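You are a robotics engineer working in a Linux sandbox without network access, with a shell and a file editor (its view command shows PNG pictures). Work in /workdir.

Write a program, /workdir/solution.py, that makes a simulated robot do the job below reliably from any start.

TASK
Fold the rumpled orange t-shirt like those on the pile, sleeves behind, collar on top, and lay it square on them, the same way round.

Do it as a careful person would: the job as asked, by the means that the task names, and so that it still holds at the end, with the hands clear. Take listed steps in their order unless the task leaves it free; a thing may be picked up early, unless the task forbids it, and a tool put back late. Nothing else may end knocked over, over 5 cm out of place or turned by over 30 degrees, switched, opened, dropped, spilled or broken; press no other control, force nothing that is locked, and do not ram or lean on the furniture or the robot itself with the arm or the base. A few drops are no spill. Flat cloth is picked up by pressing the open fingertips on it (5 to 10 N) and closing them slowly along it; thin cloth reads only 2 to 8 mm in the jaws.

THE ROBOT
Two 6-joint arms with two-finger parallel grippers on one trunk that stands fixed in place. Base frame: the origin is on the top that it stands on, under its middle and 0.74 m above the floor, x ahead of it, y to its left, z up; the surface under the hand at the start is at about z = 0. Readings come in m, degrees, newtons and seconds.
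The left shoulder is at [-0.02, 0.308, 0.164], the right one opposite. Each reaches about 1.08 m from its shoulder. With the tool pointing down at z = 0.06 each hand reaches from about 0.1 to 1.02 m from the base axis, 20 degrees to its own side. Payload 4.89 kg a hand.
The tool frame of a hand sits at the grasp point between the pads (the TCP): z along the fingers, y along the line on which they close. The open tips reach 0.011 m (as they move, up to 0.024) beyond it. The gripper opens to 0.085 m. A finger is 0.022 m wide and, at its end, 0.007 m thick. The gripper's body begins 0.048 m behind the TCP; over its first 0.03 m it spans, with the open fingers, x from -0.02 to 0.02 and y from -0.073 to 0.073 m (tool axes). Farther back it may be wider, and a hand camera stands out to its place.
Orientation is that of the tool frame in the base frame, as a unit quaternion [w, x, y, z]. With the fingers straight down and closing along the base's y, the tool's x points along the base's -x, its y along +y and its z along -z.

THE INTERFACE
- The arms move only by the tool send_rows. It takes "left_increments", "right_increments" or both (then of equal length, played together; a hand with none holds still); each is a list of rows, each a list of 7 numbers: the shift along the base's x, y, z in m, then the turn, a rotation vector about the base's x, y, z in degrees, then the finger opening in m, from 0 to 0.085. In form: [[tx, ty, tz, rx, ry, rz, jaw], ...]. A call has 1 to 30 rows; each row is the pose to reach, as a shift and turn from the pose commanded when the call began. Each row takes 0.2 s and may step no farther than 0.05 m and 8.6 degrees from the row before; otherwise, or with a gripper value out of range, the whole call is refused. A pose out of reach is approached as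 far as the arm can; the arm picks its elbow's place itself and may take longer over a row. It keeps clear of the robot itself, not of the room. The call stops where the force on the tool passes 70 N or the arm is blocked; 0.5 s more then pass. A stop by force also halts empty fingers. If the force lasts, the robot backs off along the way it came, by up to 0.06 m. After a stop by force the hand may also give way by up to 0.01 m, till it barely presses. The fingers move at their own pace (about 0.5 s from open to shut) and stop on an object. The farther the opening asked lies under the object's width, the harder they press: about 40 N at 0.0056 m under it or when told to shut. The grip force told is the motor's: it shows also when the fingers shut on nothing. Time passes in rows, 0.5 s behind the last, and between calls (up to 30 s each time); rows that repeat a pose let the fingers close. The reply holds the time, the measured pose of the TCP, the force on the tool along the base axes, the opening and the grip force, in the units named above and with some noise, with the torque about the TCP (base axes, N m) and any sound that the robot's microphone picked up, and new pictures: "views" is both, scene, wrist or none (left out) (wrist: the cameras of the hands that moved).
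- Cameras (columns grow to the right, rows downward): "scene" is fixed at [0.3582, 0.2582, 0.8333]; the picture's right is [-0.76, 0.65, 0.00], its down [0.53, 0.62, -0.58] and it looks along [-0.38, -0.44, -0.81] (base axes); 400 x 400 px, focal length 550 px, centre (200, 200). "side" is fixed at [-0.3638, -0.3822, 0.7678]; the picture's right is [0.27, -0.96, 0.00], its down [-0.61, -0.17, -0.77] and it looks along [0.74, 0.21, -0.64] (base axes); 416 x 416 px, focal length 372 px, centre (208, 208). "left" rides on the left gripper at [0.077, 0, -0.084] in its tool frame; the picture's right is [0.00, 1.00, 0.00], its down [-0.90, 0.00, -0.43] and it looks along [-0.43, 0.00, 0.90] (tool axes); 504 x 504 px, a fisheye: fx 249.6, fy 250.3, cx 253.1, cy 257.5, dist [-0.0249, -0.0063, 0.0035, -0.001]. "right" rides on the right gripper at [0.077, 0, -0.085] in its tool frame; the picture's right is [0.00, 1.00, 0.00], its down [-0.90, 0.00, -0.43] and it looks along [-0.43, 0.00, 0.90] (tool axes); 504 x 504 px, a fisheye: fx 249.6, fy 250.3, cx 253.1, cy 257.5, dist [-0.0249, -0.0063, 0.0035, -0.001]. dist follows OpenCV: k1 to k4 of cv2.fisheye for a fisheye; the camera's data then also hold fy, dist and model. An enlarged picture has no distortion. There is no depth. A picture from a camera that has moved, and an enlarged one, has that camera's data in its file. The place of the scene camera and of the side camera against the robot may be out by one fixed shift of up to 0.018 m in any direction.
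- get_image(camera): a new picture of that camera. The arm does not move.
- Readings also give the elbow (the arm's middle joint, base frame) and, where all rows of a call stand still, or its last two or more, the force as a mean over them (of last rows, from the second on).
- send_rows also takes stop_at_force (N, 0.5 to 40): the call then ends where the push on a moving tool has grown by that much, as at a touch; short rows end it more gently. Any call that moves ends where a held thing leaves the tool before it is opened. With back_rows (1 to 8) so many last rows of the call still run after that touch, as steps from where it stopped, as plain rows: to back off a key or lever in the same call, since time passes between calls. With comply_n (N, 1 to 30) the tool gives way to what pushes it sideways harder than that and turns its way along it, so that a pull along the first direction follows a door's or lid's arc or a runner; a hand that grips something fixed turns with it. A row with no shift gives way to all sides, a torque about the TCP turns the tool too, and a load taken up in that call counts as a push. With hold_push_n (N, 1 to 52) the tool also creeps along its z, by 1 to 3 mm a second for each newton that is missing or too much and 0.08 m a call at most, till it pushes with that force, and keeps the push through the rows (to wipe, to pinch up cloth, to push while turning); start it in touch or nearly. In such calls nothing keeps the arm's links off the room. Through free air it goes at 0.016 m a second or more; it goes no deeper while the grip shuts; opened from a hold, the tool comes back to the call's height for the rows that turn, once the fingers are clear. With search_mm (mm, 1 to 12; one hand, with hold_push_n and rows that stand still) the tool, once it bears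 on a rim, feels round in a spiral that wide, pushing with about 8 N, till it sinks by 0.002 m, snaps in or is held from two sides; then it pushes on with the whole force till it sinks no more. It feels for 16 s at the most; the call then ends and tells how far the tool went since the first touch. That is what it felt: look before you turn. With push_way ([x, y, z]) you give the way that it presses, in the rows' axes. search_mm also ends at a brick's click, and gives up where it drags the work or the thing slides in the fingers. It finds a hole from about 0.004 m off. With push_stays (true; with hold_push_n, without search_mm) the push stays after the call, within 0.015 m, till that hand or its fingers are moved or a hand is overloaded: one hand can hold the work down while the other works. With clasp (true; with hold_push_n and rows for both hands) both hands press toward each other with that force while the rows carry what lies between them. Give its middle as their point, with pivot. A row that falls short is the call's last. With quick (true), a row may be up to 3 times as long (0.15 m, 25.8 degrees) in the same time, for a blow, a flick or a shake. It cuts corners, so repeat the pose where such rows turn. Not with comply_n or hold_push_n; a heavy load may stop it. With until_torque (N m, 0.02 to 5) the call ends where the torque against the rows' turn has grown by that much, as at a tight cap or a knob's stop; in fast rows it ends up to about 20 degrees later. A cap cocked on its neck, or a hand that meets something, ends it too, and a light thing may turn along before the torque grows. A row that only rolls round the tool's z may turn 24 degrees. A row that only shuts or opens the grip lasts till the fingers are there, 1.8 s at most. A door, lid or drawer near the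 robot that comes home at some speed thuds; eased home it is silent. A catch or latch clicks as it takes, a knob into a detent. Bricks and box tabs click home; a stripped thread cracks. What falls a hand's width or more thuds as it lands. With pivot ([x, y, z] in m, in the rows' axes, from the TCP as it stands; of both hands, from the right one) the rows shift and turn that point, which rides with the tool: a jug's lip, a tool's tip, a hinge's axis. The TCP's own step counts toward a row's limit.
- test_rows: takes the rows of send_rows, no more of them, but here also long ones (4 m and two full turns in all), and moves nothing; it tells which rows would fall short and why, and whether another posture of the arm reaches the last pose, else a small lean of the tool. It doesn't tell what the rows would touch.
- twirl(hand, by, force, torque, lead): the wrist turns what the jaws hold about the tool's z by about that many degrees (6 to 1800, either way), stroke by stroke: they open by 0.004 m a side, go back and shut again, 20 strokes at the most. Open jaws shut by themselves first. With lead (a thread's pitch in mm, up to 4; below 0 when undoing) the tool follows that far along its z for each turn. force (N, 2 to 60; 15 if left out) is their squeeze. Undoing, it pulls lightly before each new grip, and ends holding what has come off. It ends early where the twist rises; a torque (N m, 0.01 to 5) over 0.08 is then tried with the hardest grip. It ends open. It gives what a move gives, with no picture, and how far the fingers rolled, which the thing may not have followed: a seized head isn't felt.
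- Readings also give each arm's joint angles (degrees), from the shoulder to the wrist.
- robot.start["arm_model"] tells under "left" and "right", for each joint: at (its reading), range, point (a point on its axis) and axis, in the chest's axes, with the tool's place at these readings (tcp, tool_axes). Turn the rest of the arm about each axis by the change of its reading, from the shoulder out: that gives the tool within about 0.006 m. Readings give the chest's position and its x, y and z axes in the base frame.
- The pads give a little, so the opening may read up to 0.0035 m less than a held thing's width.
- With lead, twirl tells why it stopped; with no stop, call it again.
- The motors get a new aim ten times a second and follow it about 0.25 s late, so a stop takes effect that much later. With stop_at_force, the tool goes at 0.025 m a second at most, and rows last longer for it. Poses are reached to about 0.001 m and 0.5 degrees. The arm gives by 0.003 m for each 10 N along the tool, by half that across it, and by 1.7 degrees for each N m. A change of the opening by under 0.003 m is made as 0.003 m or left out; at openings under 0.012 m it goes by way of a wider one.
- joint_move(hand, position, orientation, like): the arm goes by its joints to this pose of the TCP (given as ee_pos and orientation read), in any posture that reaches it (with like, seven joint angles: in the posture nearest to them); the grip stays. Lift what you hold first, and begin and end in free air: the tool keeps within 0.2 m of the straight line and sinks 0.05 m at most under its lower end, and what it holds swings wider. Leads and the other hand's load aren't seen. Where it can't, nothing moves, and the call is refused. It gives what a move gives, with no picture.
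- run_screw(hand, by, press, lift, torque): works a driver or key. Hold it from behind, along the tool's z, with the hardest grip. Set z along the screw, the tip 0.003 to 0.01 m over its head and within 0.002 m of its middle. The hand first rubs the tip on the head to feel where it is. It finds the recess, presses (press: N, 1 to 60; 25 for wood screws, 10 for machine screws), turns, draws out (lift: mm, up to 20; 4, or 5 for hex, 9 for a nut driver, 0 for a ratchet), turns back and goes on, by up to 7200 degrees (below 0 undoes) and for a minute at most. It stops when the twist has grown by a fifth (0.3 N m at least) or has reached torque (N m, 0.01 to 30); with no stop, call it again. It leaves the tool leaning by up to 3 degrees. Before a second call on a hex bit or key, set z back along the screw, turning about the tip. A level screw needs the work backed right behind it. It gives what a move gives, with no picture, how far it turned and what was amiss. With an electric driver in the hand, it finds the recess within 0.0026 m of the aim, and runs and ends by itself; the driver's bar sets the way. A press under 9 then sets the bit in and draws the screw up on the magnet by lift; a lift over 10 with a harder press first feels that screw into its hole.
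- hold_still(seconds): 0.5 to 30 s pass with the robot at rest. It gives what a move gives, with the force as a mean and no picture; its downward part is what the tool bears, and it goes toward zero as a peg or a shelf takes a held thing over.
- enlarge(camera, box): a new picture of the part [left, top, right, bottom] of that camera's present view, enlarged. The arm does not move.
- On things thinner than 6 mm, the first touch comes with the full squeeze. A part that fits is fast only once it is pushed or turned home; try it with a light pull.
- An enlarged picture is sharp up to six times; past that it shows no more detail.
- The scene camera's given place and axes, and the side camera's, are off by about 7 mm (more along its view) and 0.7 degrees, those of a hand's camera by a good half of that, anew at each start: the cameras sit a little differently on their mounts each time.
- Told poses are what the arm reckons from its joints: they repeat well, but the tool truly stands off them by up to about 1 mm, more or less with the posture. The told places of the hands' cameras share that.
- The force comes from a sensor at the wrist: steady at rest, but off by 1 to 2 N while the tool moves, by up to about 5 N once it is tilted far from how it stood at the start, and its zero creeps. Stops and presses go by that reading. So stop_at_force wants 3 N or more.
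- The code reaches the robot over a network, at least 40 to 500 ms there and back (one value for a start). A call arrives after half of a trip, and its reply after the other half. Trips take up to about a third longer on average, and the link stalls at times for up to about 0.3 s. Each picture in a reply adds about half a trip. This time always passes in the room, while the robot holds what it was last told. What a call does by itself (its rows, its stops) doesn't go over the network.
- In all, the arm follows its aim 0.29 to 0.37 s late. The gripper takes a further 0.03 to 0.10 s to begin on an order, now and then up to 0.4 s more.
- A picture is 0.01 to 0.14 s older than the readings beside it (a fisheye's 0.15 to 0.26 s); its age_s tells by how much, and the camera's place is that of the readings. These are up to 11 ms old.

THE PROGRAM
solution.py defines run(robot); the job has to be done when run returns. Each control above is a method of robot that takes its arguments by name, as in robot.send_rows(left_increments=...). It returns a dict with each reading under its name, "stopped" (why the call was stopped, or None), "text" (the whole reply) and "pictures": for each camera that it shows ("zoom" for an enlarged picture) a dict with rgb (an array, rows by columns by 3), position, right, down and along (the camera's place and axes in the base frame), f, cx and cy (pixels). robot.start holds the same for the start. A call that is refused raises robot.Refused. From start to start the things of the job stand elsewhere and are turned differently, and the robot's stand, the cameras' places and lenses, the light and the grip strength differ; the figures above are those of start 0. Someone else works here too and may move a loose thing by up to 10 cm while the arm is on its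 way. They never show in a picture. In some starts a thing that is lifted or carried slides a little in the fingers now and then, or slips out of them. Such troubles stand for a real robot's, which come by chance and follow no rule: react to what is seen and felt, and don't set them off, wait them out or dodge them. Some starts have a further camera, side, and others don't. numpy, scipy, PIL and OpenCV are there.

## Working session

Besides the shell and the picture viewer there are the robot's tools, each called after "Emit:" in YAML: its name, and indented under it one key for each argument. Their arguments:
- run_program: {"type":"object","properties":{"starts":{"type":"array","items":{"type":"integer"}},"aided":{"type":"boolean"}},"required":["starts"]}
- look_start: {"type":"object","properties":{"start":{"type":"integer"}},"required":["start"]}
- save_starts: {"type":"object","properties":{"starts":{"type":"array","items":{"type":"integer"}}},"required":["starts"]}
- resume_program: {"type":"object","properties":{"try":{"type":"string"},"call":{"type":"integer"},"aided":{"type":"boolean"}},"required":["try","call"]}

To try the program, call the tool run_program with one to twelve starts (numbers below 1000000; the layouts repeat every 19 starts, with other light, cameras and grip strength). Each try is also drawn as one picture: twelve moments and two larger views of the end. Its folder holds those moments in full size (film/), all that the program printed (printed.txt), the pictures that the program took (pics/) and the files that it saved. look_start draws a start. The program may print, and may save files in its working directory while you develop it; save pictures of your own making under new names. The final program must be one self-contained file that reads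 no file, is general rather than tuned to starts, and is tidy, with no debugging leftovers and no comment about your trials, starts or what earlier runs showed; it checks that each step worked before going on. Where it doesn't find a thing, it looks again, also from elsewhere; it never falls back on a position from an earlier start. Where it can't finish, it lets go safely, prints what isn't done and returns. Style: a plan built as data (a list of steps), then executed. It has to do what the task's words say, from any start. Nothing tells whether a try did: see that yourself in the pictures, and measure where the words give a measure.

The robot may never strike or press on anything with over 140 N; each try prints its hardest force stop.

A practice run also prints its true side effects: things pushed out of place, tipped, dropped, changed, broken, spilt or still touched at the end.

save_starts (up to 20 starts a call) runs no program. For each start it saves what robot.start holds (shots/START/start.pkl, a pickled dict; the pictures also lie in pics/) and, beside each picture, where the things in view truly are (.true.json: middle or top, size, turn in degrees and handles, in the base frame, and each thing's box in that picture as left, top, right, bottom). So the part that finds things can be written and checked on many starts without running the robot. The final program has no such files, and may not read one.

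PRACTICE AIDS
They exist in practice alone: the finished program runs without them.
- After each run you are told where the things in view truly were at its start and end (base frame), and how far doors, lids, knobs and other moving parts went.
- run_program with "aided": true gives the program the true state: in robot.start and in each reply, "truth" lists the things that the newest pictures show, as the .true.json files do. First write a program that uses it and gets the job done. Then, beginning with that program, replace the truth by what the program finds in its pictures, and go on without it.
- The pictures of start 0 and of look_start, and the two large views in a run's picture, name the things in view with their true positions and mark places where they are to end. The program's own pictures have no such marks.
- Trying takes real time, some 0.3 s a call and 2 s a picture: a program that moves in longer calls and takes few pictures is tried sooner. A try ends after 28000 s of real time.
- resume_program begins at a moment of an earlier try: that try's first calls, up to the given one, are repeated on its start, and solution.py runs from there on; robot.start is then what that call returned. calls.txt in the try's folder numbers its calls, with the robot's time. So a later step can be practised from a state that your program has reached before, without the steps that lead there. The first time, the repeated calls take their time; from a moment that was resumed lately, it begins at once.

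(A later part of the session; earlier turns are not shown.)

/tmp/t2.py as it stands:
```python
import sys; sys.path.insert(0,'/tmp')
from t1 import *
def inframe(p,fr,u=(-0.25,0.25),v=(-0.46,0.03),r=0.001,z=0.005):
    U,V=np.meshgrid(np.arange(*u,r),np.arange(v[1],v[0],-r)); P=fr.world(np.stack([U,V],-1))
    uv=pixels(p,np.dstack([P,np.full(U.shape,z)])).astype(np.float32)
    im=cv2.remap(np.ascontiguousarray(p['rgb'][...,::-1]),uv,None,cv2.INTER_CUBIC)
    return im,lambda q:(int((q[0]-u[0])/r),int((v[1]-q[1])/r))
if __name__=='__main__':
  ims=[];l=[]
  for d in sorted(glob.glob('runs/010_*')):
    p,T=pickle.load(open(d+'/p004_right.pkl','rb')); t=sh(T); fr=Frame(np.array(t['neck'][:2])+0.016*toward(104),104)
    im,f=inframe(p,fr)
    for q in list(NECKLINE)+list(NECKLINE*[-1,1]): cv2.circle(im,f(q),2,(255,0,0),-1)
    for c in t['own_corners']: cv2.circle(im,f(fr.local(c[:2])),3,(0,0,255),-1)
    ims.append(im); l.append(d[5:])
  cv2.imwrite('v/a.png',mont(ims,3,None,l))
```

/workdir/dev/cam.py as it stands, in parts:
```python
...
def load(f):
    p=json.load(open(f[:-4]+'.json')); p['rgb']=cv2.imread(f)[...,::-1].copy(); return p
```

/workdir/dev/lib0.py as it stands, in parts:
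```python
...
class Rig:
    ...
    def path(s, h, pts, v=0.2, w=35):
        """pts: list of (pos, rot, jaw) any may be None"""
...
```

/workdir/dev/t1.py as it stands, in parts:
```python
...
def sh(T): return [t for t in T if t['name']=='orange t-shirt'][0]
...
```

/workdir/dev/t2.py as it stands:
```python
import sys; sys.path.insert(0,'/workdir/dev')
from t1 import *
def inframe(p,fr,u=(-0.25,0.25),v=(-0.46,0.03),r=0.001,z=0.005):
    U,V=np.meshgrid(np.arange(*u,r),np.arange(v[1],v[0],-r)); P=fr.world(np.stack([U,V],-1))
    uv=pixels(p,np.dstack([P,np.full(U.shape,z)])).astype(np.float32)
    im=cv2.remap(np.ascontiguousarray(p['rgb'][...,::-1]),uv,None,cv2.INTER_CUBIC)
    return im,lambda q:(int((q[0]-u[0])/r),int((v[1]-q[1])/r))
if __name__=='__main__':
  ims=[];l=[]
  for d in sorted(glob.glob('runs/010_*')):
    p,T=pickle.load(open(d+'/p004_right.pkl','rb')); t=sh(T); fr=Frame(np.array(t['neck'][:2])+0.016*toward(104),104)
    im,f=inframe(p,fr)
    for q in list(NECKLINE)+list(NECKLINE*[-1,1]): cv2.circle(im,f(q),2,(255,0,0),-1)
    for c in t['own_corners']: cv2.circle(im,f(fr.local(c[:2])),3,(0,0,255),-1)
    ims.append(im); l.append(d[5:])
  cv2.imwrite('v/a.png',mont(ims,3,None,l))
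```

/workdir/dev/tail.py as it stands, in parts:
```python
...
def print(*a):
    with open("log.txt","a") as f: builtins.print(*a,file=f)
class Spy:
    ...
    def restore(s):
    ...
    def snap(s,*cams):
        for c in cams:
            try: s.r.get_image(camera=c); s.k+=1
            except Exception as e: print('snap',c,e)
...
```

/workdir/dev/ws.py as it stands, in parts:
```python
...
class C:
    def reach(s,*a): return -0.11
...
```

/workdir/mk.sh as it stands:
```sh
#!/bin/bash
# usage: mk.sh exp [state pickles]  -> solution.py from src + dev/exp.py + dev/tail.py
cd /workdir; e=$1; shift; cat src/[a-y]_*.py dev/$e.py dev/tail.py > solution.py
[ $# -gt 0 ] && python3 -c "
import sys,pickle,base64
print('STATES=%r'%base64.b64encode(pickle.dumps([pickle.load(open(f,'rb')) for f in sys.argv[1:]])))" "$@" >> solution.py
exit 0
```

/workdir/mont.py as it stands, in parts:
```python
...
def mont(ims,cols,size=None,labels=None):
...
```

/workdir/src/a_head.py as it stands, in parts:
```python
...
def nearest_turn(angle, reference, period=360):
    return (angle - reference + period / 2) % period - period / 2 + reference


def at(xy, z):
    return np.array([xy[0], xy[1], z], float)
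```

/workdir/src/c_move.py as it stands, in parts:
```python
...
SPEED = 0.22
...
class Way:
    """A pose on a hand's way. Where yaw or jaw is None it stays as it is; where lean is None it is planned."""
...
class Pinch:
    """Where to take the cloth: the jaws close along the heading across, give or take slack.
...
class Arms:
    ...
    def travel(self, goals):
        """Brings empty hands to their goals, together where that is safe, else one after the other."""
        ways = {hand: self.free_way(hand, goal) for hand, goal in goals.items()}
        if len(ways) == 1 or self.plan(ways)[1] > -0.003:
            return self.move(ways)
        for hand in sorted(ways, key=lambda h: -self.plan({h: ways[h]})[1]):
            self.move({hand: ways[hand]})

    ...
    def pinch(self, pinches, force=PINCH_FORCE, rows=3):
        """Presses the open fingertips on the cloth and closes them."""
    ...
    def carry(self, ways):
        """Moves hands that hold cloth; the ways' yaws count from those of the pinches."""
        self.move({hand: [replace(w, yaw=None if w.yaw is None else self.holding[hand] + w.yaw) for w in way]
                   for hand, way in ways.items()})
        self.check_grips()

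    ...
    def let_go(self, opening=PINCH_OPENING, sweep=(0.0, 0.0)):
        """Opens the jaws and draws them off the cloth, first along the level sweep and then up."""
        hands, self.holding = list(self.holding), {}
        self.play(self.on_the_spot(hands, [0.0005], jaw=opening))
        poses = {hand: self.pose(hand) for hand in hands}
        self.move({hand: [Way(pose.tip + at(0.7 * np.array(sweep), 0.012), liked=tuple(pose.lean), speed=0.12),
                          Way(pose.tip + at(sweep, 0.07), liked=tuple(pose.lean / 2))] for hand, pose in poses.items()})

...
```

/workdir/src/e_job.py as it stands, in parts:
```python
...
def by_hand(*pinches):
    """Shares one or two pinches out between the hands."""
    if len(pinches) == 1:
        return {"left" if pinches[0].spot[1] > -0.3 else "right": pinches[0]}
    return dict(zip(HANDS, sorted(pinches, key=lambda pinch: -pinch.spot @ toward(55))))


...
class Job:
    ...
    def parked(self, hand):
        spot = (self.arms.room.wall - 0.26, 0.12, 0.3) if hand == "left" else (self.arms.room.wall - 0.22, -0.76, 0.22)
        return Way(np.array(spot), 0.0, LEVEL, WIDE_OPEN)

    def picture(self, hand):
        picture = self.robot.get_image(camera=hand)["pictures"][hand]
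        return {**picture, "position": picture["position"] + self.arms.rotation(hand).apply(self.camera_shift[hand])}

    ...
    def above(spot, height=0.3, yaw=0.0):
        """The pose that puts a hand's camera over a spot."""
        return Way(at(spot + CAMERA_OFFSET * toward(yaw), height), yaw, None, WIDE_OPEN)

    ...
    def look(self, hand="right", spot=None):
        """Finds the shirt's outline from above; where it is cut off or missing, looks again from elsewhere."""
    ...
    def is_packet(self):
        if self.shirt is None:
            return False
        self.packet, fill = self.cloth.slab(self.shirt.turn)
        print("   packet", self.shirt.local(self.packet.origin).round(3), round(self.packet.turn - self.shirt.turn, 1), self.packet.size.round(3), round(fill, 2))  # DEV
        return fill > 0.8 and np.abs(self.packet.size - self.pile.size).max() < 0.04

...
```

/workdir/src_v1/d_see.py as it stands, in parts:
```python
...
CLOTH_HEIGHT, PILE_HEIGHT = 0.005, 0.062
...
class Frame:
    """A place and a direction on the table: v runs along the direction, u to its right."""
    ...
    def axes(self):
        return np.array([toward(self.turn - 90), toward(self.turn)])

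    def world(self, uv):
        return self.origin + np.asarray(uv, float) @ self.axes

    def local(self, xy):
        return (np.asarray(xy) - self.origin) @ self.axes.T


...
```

```bash
cd /workdir; cat > dev/e16.py <<'E'

def stack_r(self,inset=0.024,inside=0.012,opening=0.05,force=10,height=0.005,tilt=0,rows=6,over=0.038):
    arms, packet, pile = self.arms, self.packet, self.pile
    length, turn = packet.size[1], nearest_turn(pile.turn + 180 - packet.turn, 0)
    first, last = pile.size[1] / 2 + over, 0.012 - pile.size[1] / 2
    pinches = []
    for side in (-1, 1):
        u = side * (packet.size[0] / 2 - inset)
        v = self.cloth.reach(packet, 1, -1, u - 0.01, u + 0.01) + inside
        lift = [Way(at(packet.world((u, v + length * share)), z), 0)
                for share, z in ((0.12, 0.09), (0.5, 0.18), (0.9, length + 0.03), (0.9, length + PILE_HEIGHT + 0.035))]
        lay = [Way(at(pile.world((-u, first + (last - first) * share)), PILE_HEIGHT + z), turn, speed=speed)
               for share, z, speed in ((0, length + 0.035, SPEED), (0.04, length - 0.01, 0.1), (0.5, 0.55 * length, 0.1),
                                       (0.9, 0.04, 0.1), (1, 0.02, 0.1))]
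        pinches.append(Pinch(packet.world((u, v)), packet.turn, slack=6, height=height, opening=opening, later=lift + lay, tilt=tuple(tilt*packet.axes[1])))
    p=by_hand(*pinches)
    arms.pinch(p,force,rows); self.robot.snap('left')
    arms.carry({h:q.later[:4] for h,q in p.items()}); self.robot.snap('left','right','scene')
    arms.carry({h:q.later[4:7] for h,q in p.items()}); self.robot.snap('left','right')
    arms.carry({h:q.later[7:] for h,q in p.items()}); self.robot.snap('left')
    arms.let_go(0.03, -0.008 * pile.axes[1])

def trial(robot,fake=False):
    j=robot.restore()
    j.look(spot=j.packet.origin); j.is_packet()
    try: stack_r(j)
    except Setback as e: print('SETBACK',e)
    j.arms.travel({"left": j.parked("left"), "right": j.above(j.pile.origin, 0.28)}); j.picture("right")
E
./mk.sh e16 runs/023_start84/state_6.pkl runs/023_start77/state_6.pkl; cat > rv.py <<'E'
"""rv.py RUN[,RUN]: a resume experiment's snapshots and its end, in one row each"""
import sys; sys.path.insert(0,'/workdir/dev')
from t2 import *
S=int(sys.argv[2]) if len(sys.argv)>2 else 300; cols=int(sys.argv[3]) if len(sys.argv)>3 else 4
ims=[];l=[]
for r in sys.argv[1].split(','):
  for d in sorted(glob.glob(f'runs/{r}_*')):
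    fs=sorted(glob.glob(d+'/pics/*.png')); fs=[f for f in fs if int(os.path.basename(f)[:3])>0]
    for f in fs[-cols*2:-1]:
        i=cv2.imread(f)
        if 'left' in f or 'right' in f: i=i[110:480,67:437]
        ims.append(i); l.append(d[5:8]+' '+os.path.basename(f)[:-4])
    p,T=pickle.load(open(sorted(glob.glob(d+'/p*right.pkl'))[-1],'rb')); P=[t for t in T or [] if 'folded' in t['name']]
    t=max(P,key=lambda t:t['centre'][2]); fr=Frame(np.array(t['centre'][:2]),t['yaw']+90)
    im,f=inframe(p,fr,(-0.15,0.15),(-0.15,0.15),0.0008,0.082)
    cv2.rectangle(im,f((-0.0945,0.1145)),f((0.0945,-0.1145)),(255,255,255),1); t=sh(T)
    for c in t['own_corners']+[t['neck']]: cv2.circle(im,f(fr.local(c[:2])),3,(255,0,0),-1)
    print(d,'neck',fr.local(t['neck'][:2]),'corners',fr.local(np.array(t['own_corners'])[:,:2]).ravel(),'top',t['top_z'],t['lies_open'])
    ims.append(im); l.append('end')
    while len(ims)%cols: ims.append(np.zeros((9,9,3),np.uint8)); l.append('')
cv2.imwrite('v/a.png',mont(ims,cols,S,l))
E
```

```text
(no output)
```

Emit:
resume_program:
  try: "023_start84"
  call: 73
  aided: true

```text
start 84: the program ran to its end; ended at 207 s after 19 calls; force stops 0; side effects: shirt pile was pushed out of place; picture: runs/024_start84/film.png
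truly, at the start (base frame, m): orange t-shirt middle [0.249, -0.133, 0.026], its own corners (two of the hem, then the upper outer ends) [[0.262, -0.12, 0.001], [0.195, -0.127, 0.001], [0.154, -0.132, 0.005], [0.343, -0.103, 0.001]], the middle of its top edge [0.144, -0.086, 0.001], 24% lying open; folded orange t-shirt middle [0.169, -0.613, 0.052], turned -80.0 degrees; folded orange t-shirt middle [0.182, -0.608, 0.031], turned -79.0 degrees; folded orange t-shirt middle [0.175, -0.604, 0.01], turned -81.0 degrees; yellow plug middle [0.214, 0.072, 0.008], turned -90.0 degrees; yellow plug middle [0.214, 0.18, 0.008], turned -90.0 degrees; yellow lead middle [0.18, 0.126, 0.003]
truly, at the end (base frame, m): orange t-shirt middle [0.367, -0.476, 0.073], its own corners (two of the hem, then the upper outer ends) [[0.428, -0.363, 0.063], [0.464, -0.576, 0.038], [0.424, -0.517, 0.068], [0.395, -0.464, 0.081]], the middle of its top edge [0.484, -0.45, 0.064], 33% lying open; folded orange t-shirt middle [0.385, -0.474, 0.052], turned -78.0 degrees; folded orange t-shirt middle [0.396, -0.468, 0.031], turned -77.0 degrees; folded orange t-shirt middle [0.393, -0.465, 0.01], turned -78.0 degrees; yellow plug middle [0.214, 0.072, 0.008], turned -90.0 degrees; yellow plug middle [0.214, 0.18, 0.008], turned -90.0 degrees; yellow lead middle [0.18, 0.126, 0.003]; white lead middle [0.18, 0.279, 0.003]; white plug middle [0.216, 0.332, 0.008], turned -90.0 degrees; wiring chart middle [0.547, 0.43, 0.133], turned -90.0 degrees
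```

```bash
cd /workdir; grep -v pic runs/024_start84/log.txt | sed -E 's/real=[0-9]+ cpu=[0-9.]+ //' | cut -c1-170; python3 rv.py 024 330 4
```

```text
restored 173.8 173.9
#1 t=175.0 n=1 L [0.386, 0.12, 0.323] F[0.2, 0.2, 0.0] w0.0853 g0.0 R [0.403, -0.127, 0.373] F[-0.1, 0.1, -0.3] w0.0853 g0.0 
   packet [ 0.002 -0.106] 0.5 [0.202 0.214] 0.96
#3 t=181.7 n=25 L [0.427, -0.198, 0.032] F[-0.1, 0.4, 3.1] w0.0507 g0.1 R [0.275, -0.238, 0.032] F[0.0, -0.3, 0.1] w0.0507 g0.2 
#4 t=183.7 n=6 L [0.427, -0.199, 0.028] F[-1.3, 0.6, 9.5] w0.0513 g1.8 R [0.276, -0.236, 0.027] F[-1.3, 0.4, 8.6] w0.052 g2.7 
#5 t=185.9 n=1 L [0.428, -0.199, 0.031] F[-0.3, 0.3, 14.6] w0.0082 g19.9 R [0.277, -0.237, 0.03] F[-0.4, -0.3, 17.3] w0.0092 g19.1 
#7 t=189.6 n=9 L [0.379, -0.012, 0.327] F[-0.4, -0.2, -0.3] w0.0068 g20.1 R [0.226, -0.051, 0.327] F[0.4, 0.1, -0.7] w0.0071 g16.6 
#11 t=197.0 n=24 L [0.385, -0.39, 0.201] F[0.4, -0.1, 1.0] w0.0065 g20.0 R [0.423, -0.542, 0.202] F[0.2, 0.6, -0.1] w0.0068 g16.0 
#14 t=200.3 n=9 L [0.286, -0.416, 0.103] F[1.8, -0.2, 3.9] w0.0061 g19.9 R [0.313, -0.569, 0.105] F[0.8, 0.1, 0.5] w0.0068 g16.1 
#16 t=201.8 n=1 L [0.285, -0.416, 0.103] F[0.9, 0.1, 2.2] w0.0299 g0.1 R [0.314, -0.569, 0.104] F[-0.1, -0.3, -0.2] w0.0296 g0.1 
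#17 t=203.0 n=2 L [0.277, -0.418, 0.173] F[0.6, -0.4, 0.8] w0.0299 g0.0 R [0.305, -0.571, 0.175] F[0.0, -0.5, 0.0] w0.0296 g0.0 
#18 t=207.1 n=15 L [0.387, 0.12, 0.322] F[-0.6, 0.0, 0.0] w0.0853 g0.0 R [0.459, -0.474, 0.302] F[-0.1, -0.4, -0.7] w0.0853 g0.0 
runs/024_start84 neck [-0.003  0.102] corners [-0.1    0.065  0.116  0.056  0.05   0.029 -0.008  0.012] top 0.095 0.33
```

View /workdir/v/a.png

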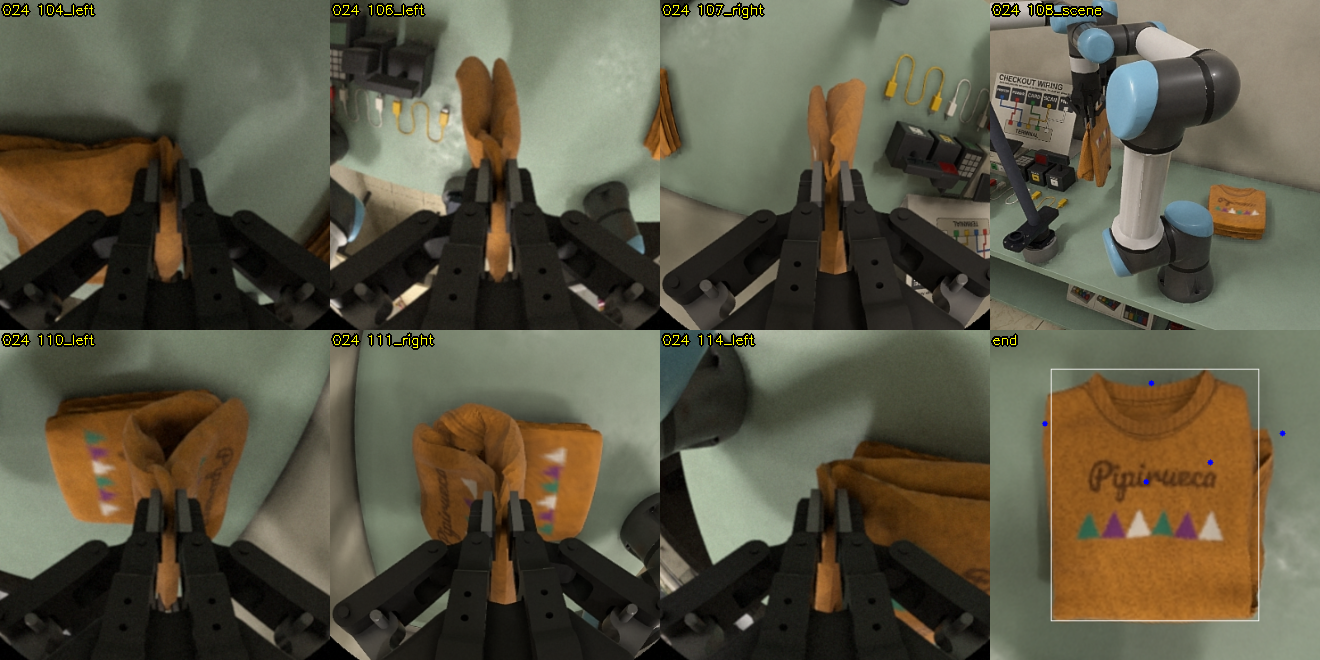

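```bash
cd /workdir; python3 show.py 023 0:5 0.0028 79,81,89,90,93,92; for s in 81 89 93; do grep -h "trail\|STEP\|Setback" runs/023_start$s/log.txt; done
```

```text
STEP survey the table and the pile True
   trail 0.396
STEP shake the shirt out False
STEP survey the table and the pile True
   trail 0.401
STEP shake the shirt out False
STEP survey the table and the pile True
   trail 0.386
    raise Setback(f"the {hand} hand holds no cloth")
<run_path>.Setback: the right hand holds no cloth
```

View /workdir/v/a.png

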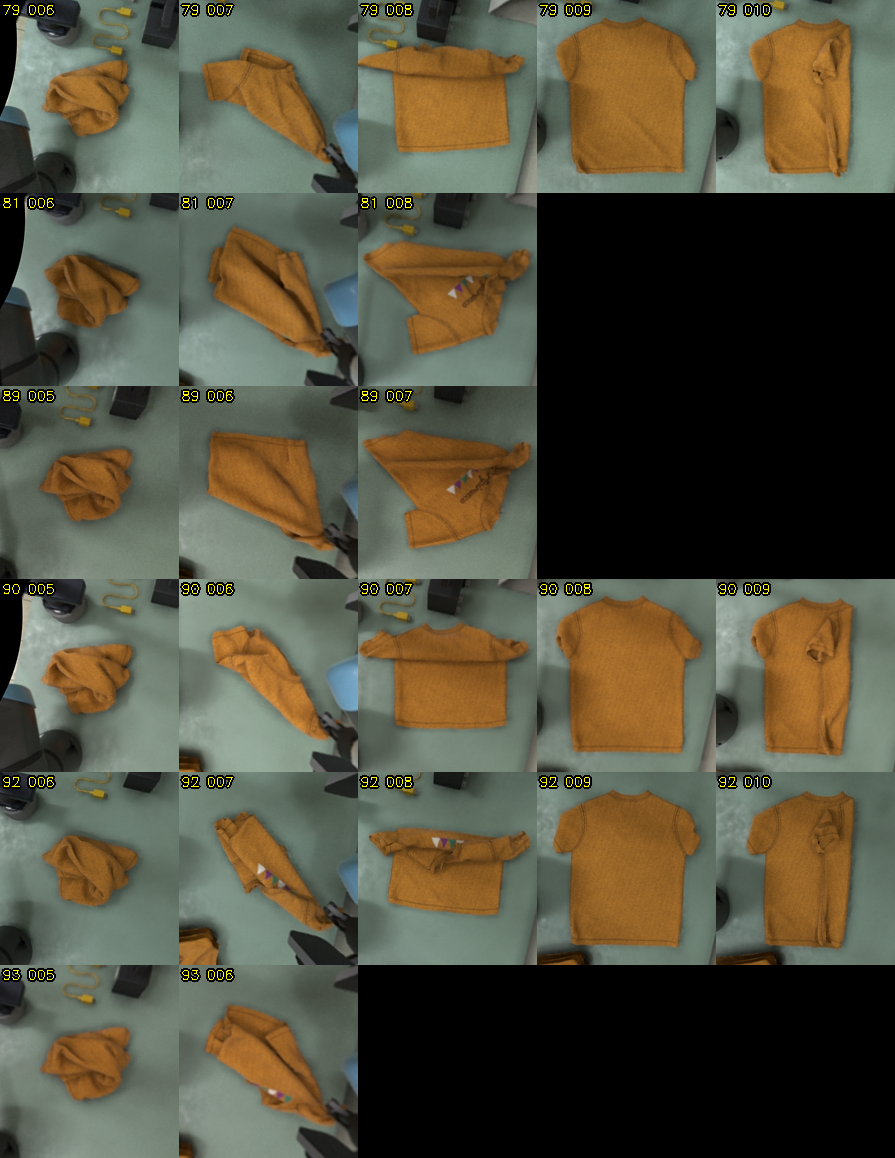

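```bash
cd /workdir; python3 - <<'E'
import re,glob,collections
S=collections.defaultdict(list)
for d in sorted(glob.glob('runs/023_*')+glob.glob('runs/020_*')):
    step=0; prev=None
    for l in open(d+'/log.txt'):
        if l.startswith('STEP'):
            if l.strip().endswith('True'): step+=1
        m=re.findall(r'([LR]) \[([^\]]*)\] F\[([^\]]*)\] w([\d.]+) g([\d.]+)',l)
        if m and prev and ' n=1 ' in l and all(float(x[3])<0.015 for x in m) and all(float(x[3])>0.02 for x in prev):
            for a,b in zip(m,prev): S[step,a[0]].append((round(float(a[3])*1e3,1),round(float(b[2].split(',')[2])),round(float(b[1].split(',')[2])*1e3)))
        if m: prev=m
for k in sorted(S): print(k,'w',sorted(x[0] for x in S[k]),'\n      F',sorted(x[1] for x in S[k]))
E
grep -B3 -A3 "robot's body" runs/023_start90/log.txt | cut -c1-220; grep -B6 "Traceback" runs/023_start79/log.txt | cut -c1-200; grep -B4 "Traceback" runs/023_start93/log.txt | cut -c1-200
```

```text
(1, 'L') w [4.8, 4.8, 4.8, 4.9, 5.0, 5.0, 5.1, 5.2, 5.3, 5.9, 5.9, 5.9, 6.0, 6.0, 6.1, 6.3, 6.4, 6.4, 6.4, 6.4, 6.5, 6.5, 6.5, 7.9] 
      F [1, 1, 1, 1, 2, 2, 2, 3, 3, 3, 3, 3, 4, 4, 4, 4, 4, 4, 4, 5, 5, 5, 5, 5]
(1, 'R') w [0.0, 1.5, 1.9, 1.9, 2.0, 2.3, 2.4, 2.4, 2.4, 2.4, 2.5, 2.5, 2.6, 2.7, 2.7, 2.8, 3.2, 3.2, 3.2, 3.2, 3.3, 3.3, 3.7, 4.0] 
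      F [0, 1, 1, 1, 1, 1, 1, 1, 1, 1, 1, 2, 2, 2, 2, 2, 3, 3, 3, 3, 4, 4, 5, 5]
(2, 'L') w [2.7, 3.1, 3.1, 3.2, 3.3, 3.5, 3.5, 3.5, 3.6, 3.6, 3.6, 3.6, 3.9, 4.0, 4.0, 4.1, 4.2, 4.5, 4.6, 4.8, 6.4] 
      F [2, 2, 2, 3, 4, 4, 4, 5, 5, 5, 5, 5, 6, 6, 6, 6, 6, 6, 7, 7, 9]
(2, 'R') w [2.9, 3.1, 3.1, 3.2, 3.2, 3.2, 3.2, 3.2, 3.2, 3.3, 3.3, 3.4, 3.5, 3.5, 3.6, 3.6, 3.9, 3.9, 4.1, 4.4, 4.7] 
      F [0, 1, 1, 1, 1, 1, 2, 2, 2, 2, 3, 3, 4, 4, 4, 5, 5, 5, 6, 6, 7]
(3, 'L') w [2.1, 2.3, 2.4, 2.4, 2.4, 2.4, 2.5, 2.5, 2.5, 2.7, 2.8, 3.2, 3.2, 3.2, 3.3, 3.3, 3.5, 3.5, 3.5, 3.6, 3.6, 3.6, 4.1] 
      F [1, 2, 3, 3, 4, 4, 5, 5, 5, 5, 6, 6, 6, 6, 6, 7, 7, 7, 7, 7, 7, 8, 8]
(3, 'R') w [1.4, 2.4, 2.5, 2.7, 2.7, 2.8, 3.0, 3.1, 3.1, 3.1, 3.2, 3.2, 3.5, 3.5, 3.5, 3.6, 3.6, 3.9, 4.0, 4.0, 4.3] 
      F [1, 2, 2, 3, 3, 3, 4, 5, 5, 5, 5, 5, 5, 5, 6, 6, 6, 8, 9, 10, 11]
(4, 'L') w [1.7, 1.9, 2.4, 2.5, 2.8, 2.9, 2.9, 2.9, 3.1, 3.1, 3.1, 3.2, 3.3, 3.5, 3.6, 3.8, 4.1, 4.2] 
      F [4, 4, 5, 5, 5, 5, 5, 6, 6, 6, 6, 6, 6, 6, 7, 7, 7, 7]
(4, 'R') w [1.9, 2.3, 2.4, 2.5, 2.5, 2.5, 2.7, 2.8, 2.8, 2.9, 2.9, 3.1, 3.2, 3.2, 3.3, 3.3, 3.7, 4.0] 
      F [2, 4, 4, 5, 5, 6, 6, 6, 6, 6, 6, 7, 7, 7, 7, 8, 8, 9]
(5, 'L') w [1.2, 2.4, 2.5, 2.6, 2.7, 2.7, 2.8, 2.8, 2.9, 3.1, 3.2, 3.2, 3.2, 3.5, 3.5, 3.6, 4.0, 4.8] 
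      F [4, 4, 4, 5, 5, 5, 5, 5, 5, 6, 6, 6, 6, 6, 7, 7, 7, 8]
(5, 'R') w [1.6, 2.3, 2.4, 2.5, 2.7, 2.7, 2.9, 3.0, 3.1, 3.1, 3.1, 3.2, 3.3, 3.5, 3.5, 3.7, 4.3, 4.5] 
      F [1, 1, 2, 2, 2, 4, 4, 4, 4, 4, 5, 5, 5, 5, 6, 6, 6, 8]
(7, 'L') w [3.4, 3.6, 3.6, 3.7, 3.8, 4.3, 4.4, 4.8, 5.3, 5.6, 5.8, 6.0] 
      F [1, 1, 1, 1, 1, 2, 2, 2, 2, 2, 2, 3]
(7, 'R') w [1.9, 2.0, 2.3, 2.7, 2.9, 3.9, 4.1, 4.2, 4.5, 5.1, 5.9, 6.0] 
      F [0, 0, 0, 0, 1, 1, 1, 1, 1, 1, 1, 2]
STEP fold the far side in True
MARK 3 call 43
#44 t=103.4 real=11 cpu=0.8 n=17 L [0.128, -0.164, 0.03] F[1.2, -1.5, 3.2] w0.03 g0.0 R [0.24, -0.463, 0.042] F[0.5, 0.8, 0.4] w0.0305 g0.1 
   ! right hand out of reach, approached as far as the arm can: row 17 (row 17: the arm would meet the robot's body; short by 0.013 m and 1.0 degrees)
Traceback (most recent call last):
  File "solution.py", line 1108, in run
    try: trial(Spy(robot))
MARK 4 call 53
#54 t=133.5 real=13 cpu=0.8 n=20 L [0.442, -0.427, 0.034] F[-0.2, 0.4, 0.3] w0.0365 g0.0 R [0.323, -0.463, 0.034] F[-0.4, -0.1, 0.4] w0.0365 g0.1 
#55 t=135.4 real=26 cpu=0.0 n=5 L [0.442, -0.427, 0.029] F[-0.2, 0.7, 5.1] w0.0365 g0.6 R [0.323, -0.464, 0.028] F[-1.3, -0.1, 4.2] w0.0365 g0.3 
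#56 t=136.7 real=19 cpu=0.0 n=1 L [0.441, -0.427, 0.029] F[-1.3, 1.1, 5.4] w0.0012 g19.4 R [0.324, -0.463, 0.029] F[0.8, 1.1, 5.7] w0.0043 g20.1 
#57 t=139.8 real=51 cpu=0.1 n=16 L [0.376, -0.186, 0.103] F[0.0, 1.1, 0.5] w0.0 g16.5 R [0.253, -0.219, 0.105] F[-0.7, -0.1, -0.8] w0.0041 g19.7 stopped in row 10 (left hand): the held thing left the 
   ! stopped in row 10 (left hand): the held thing left the tool; the commanded pose is now the measured one
Traceback (most recent call last):
#18 t=40.8 real=43 cpu=0.4 n=9 R [0.264, -0.154, 0.031] F[0.5, 0.4, 1.1] w0.04 g0.0 
#19 t=42.2 real=18 cpu=0.0 n=3 R [0.263, -0.154, 0.029] F[0.4, 0.1, 1.8] w0.04 g0.1 
#20 t=43.6 real=20 cpu=0.0 n=1 R [0.263, -0.154, 0.029] F[0.3, 0.1, 1.8] w0.0 g23.1 
Traceback (most recent call last):
```

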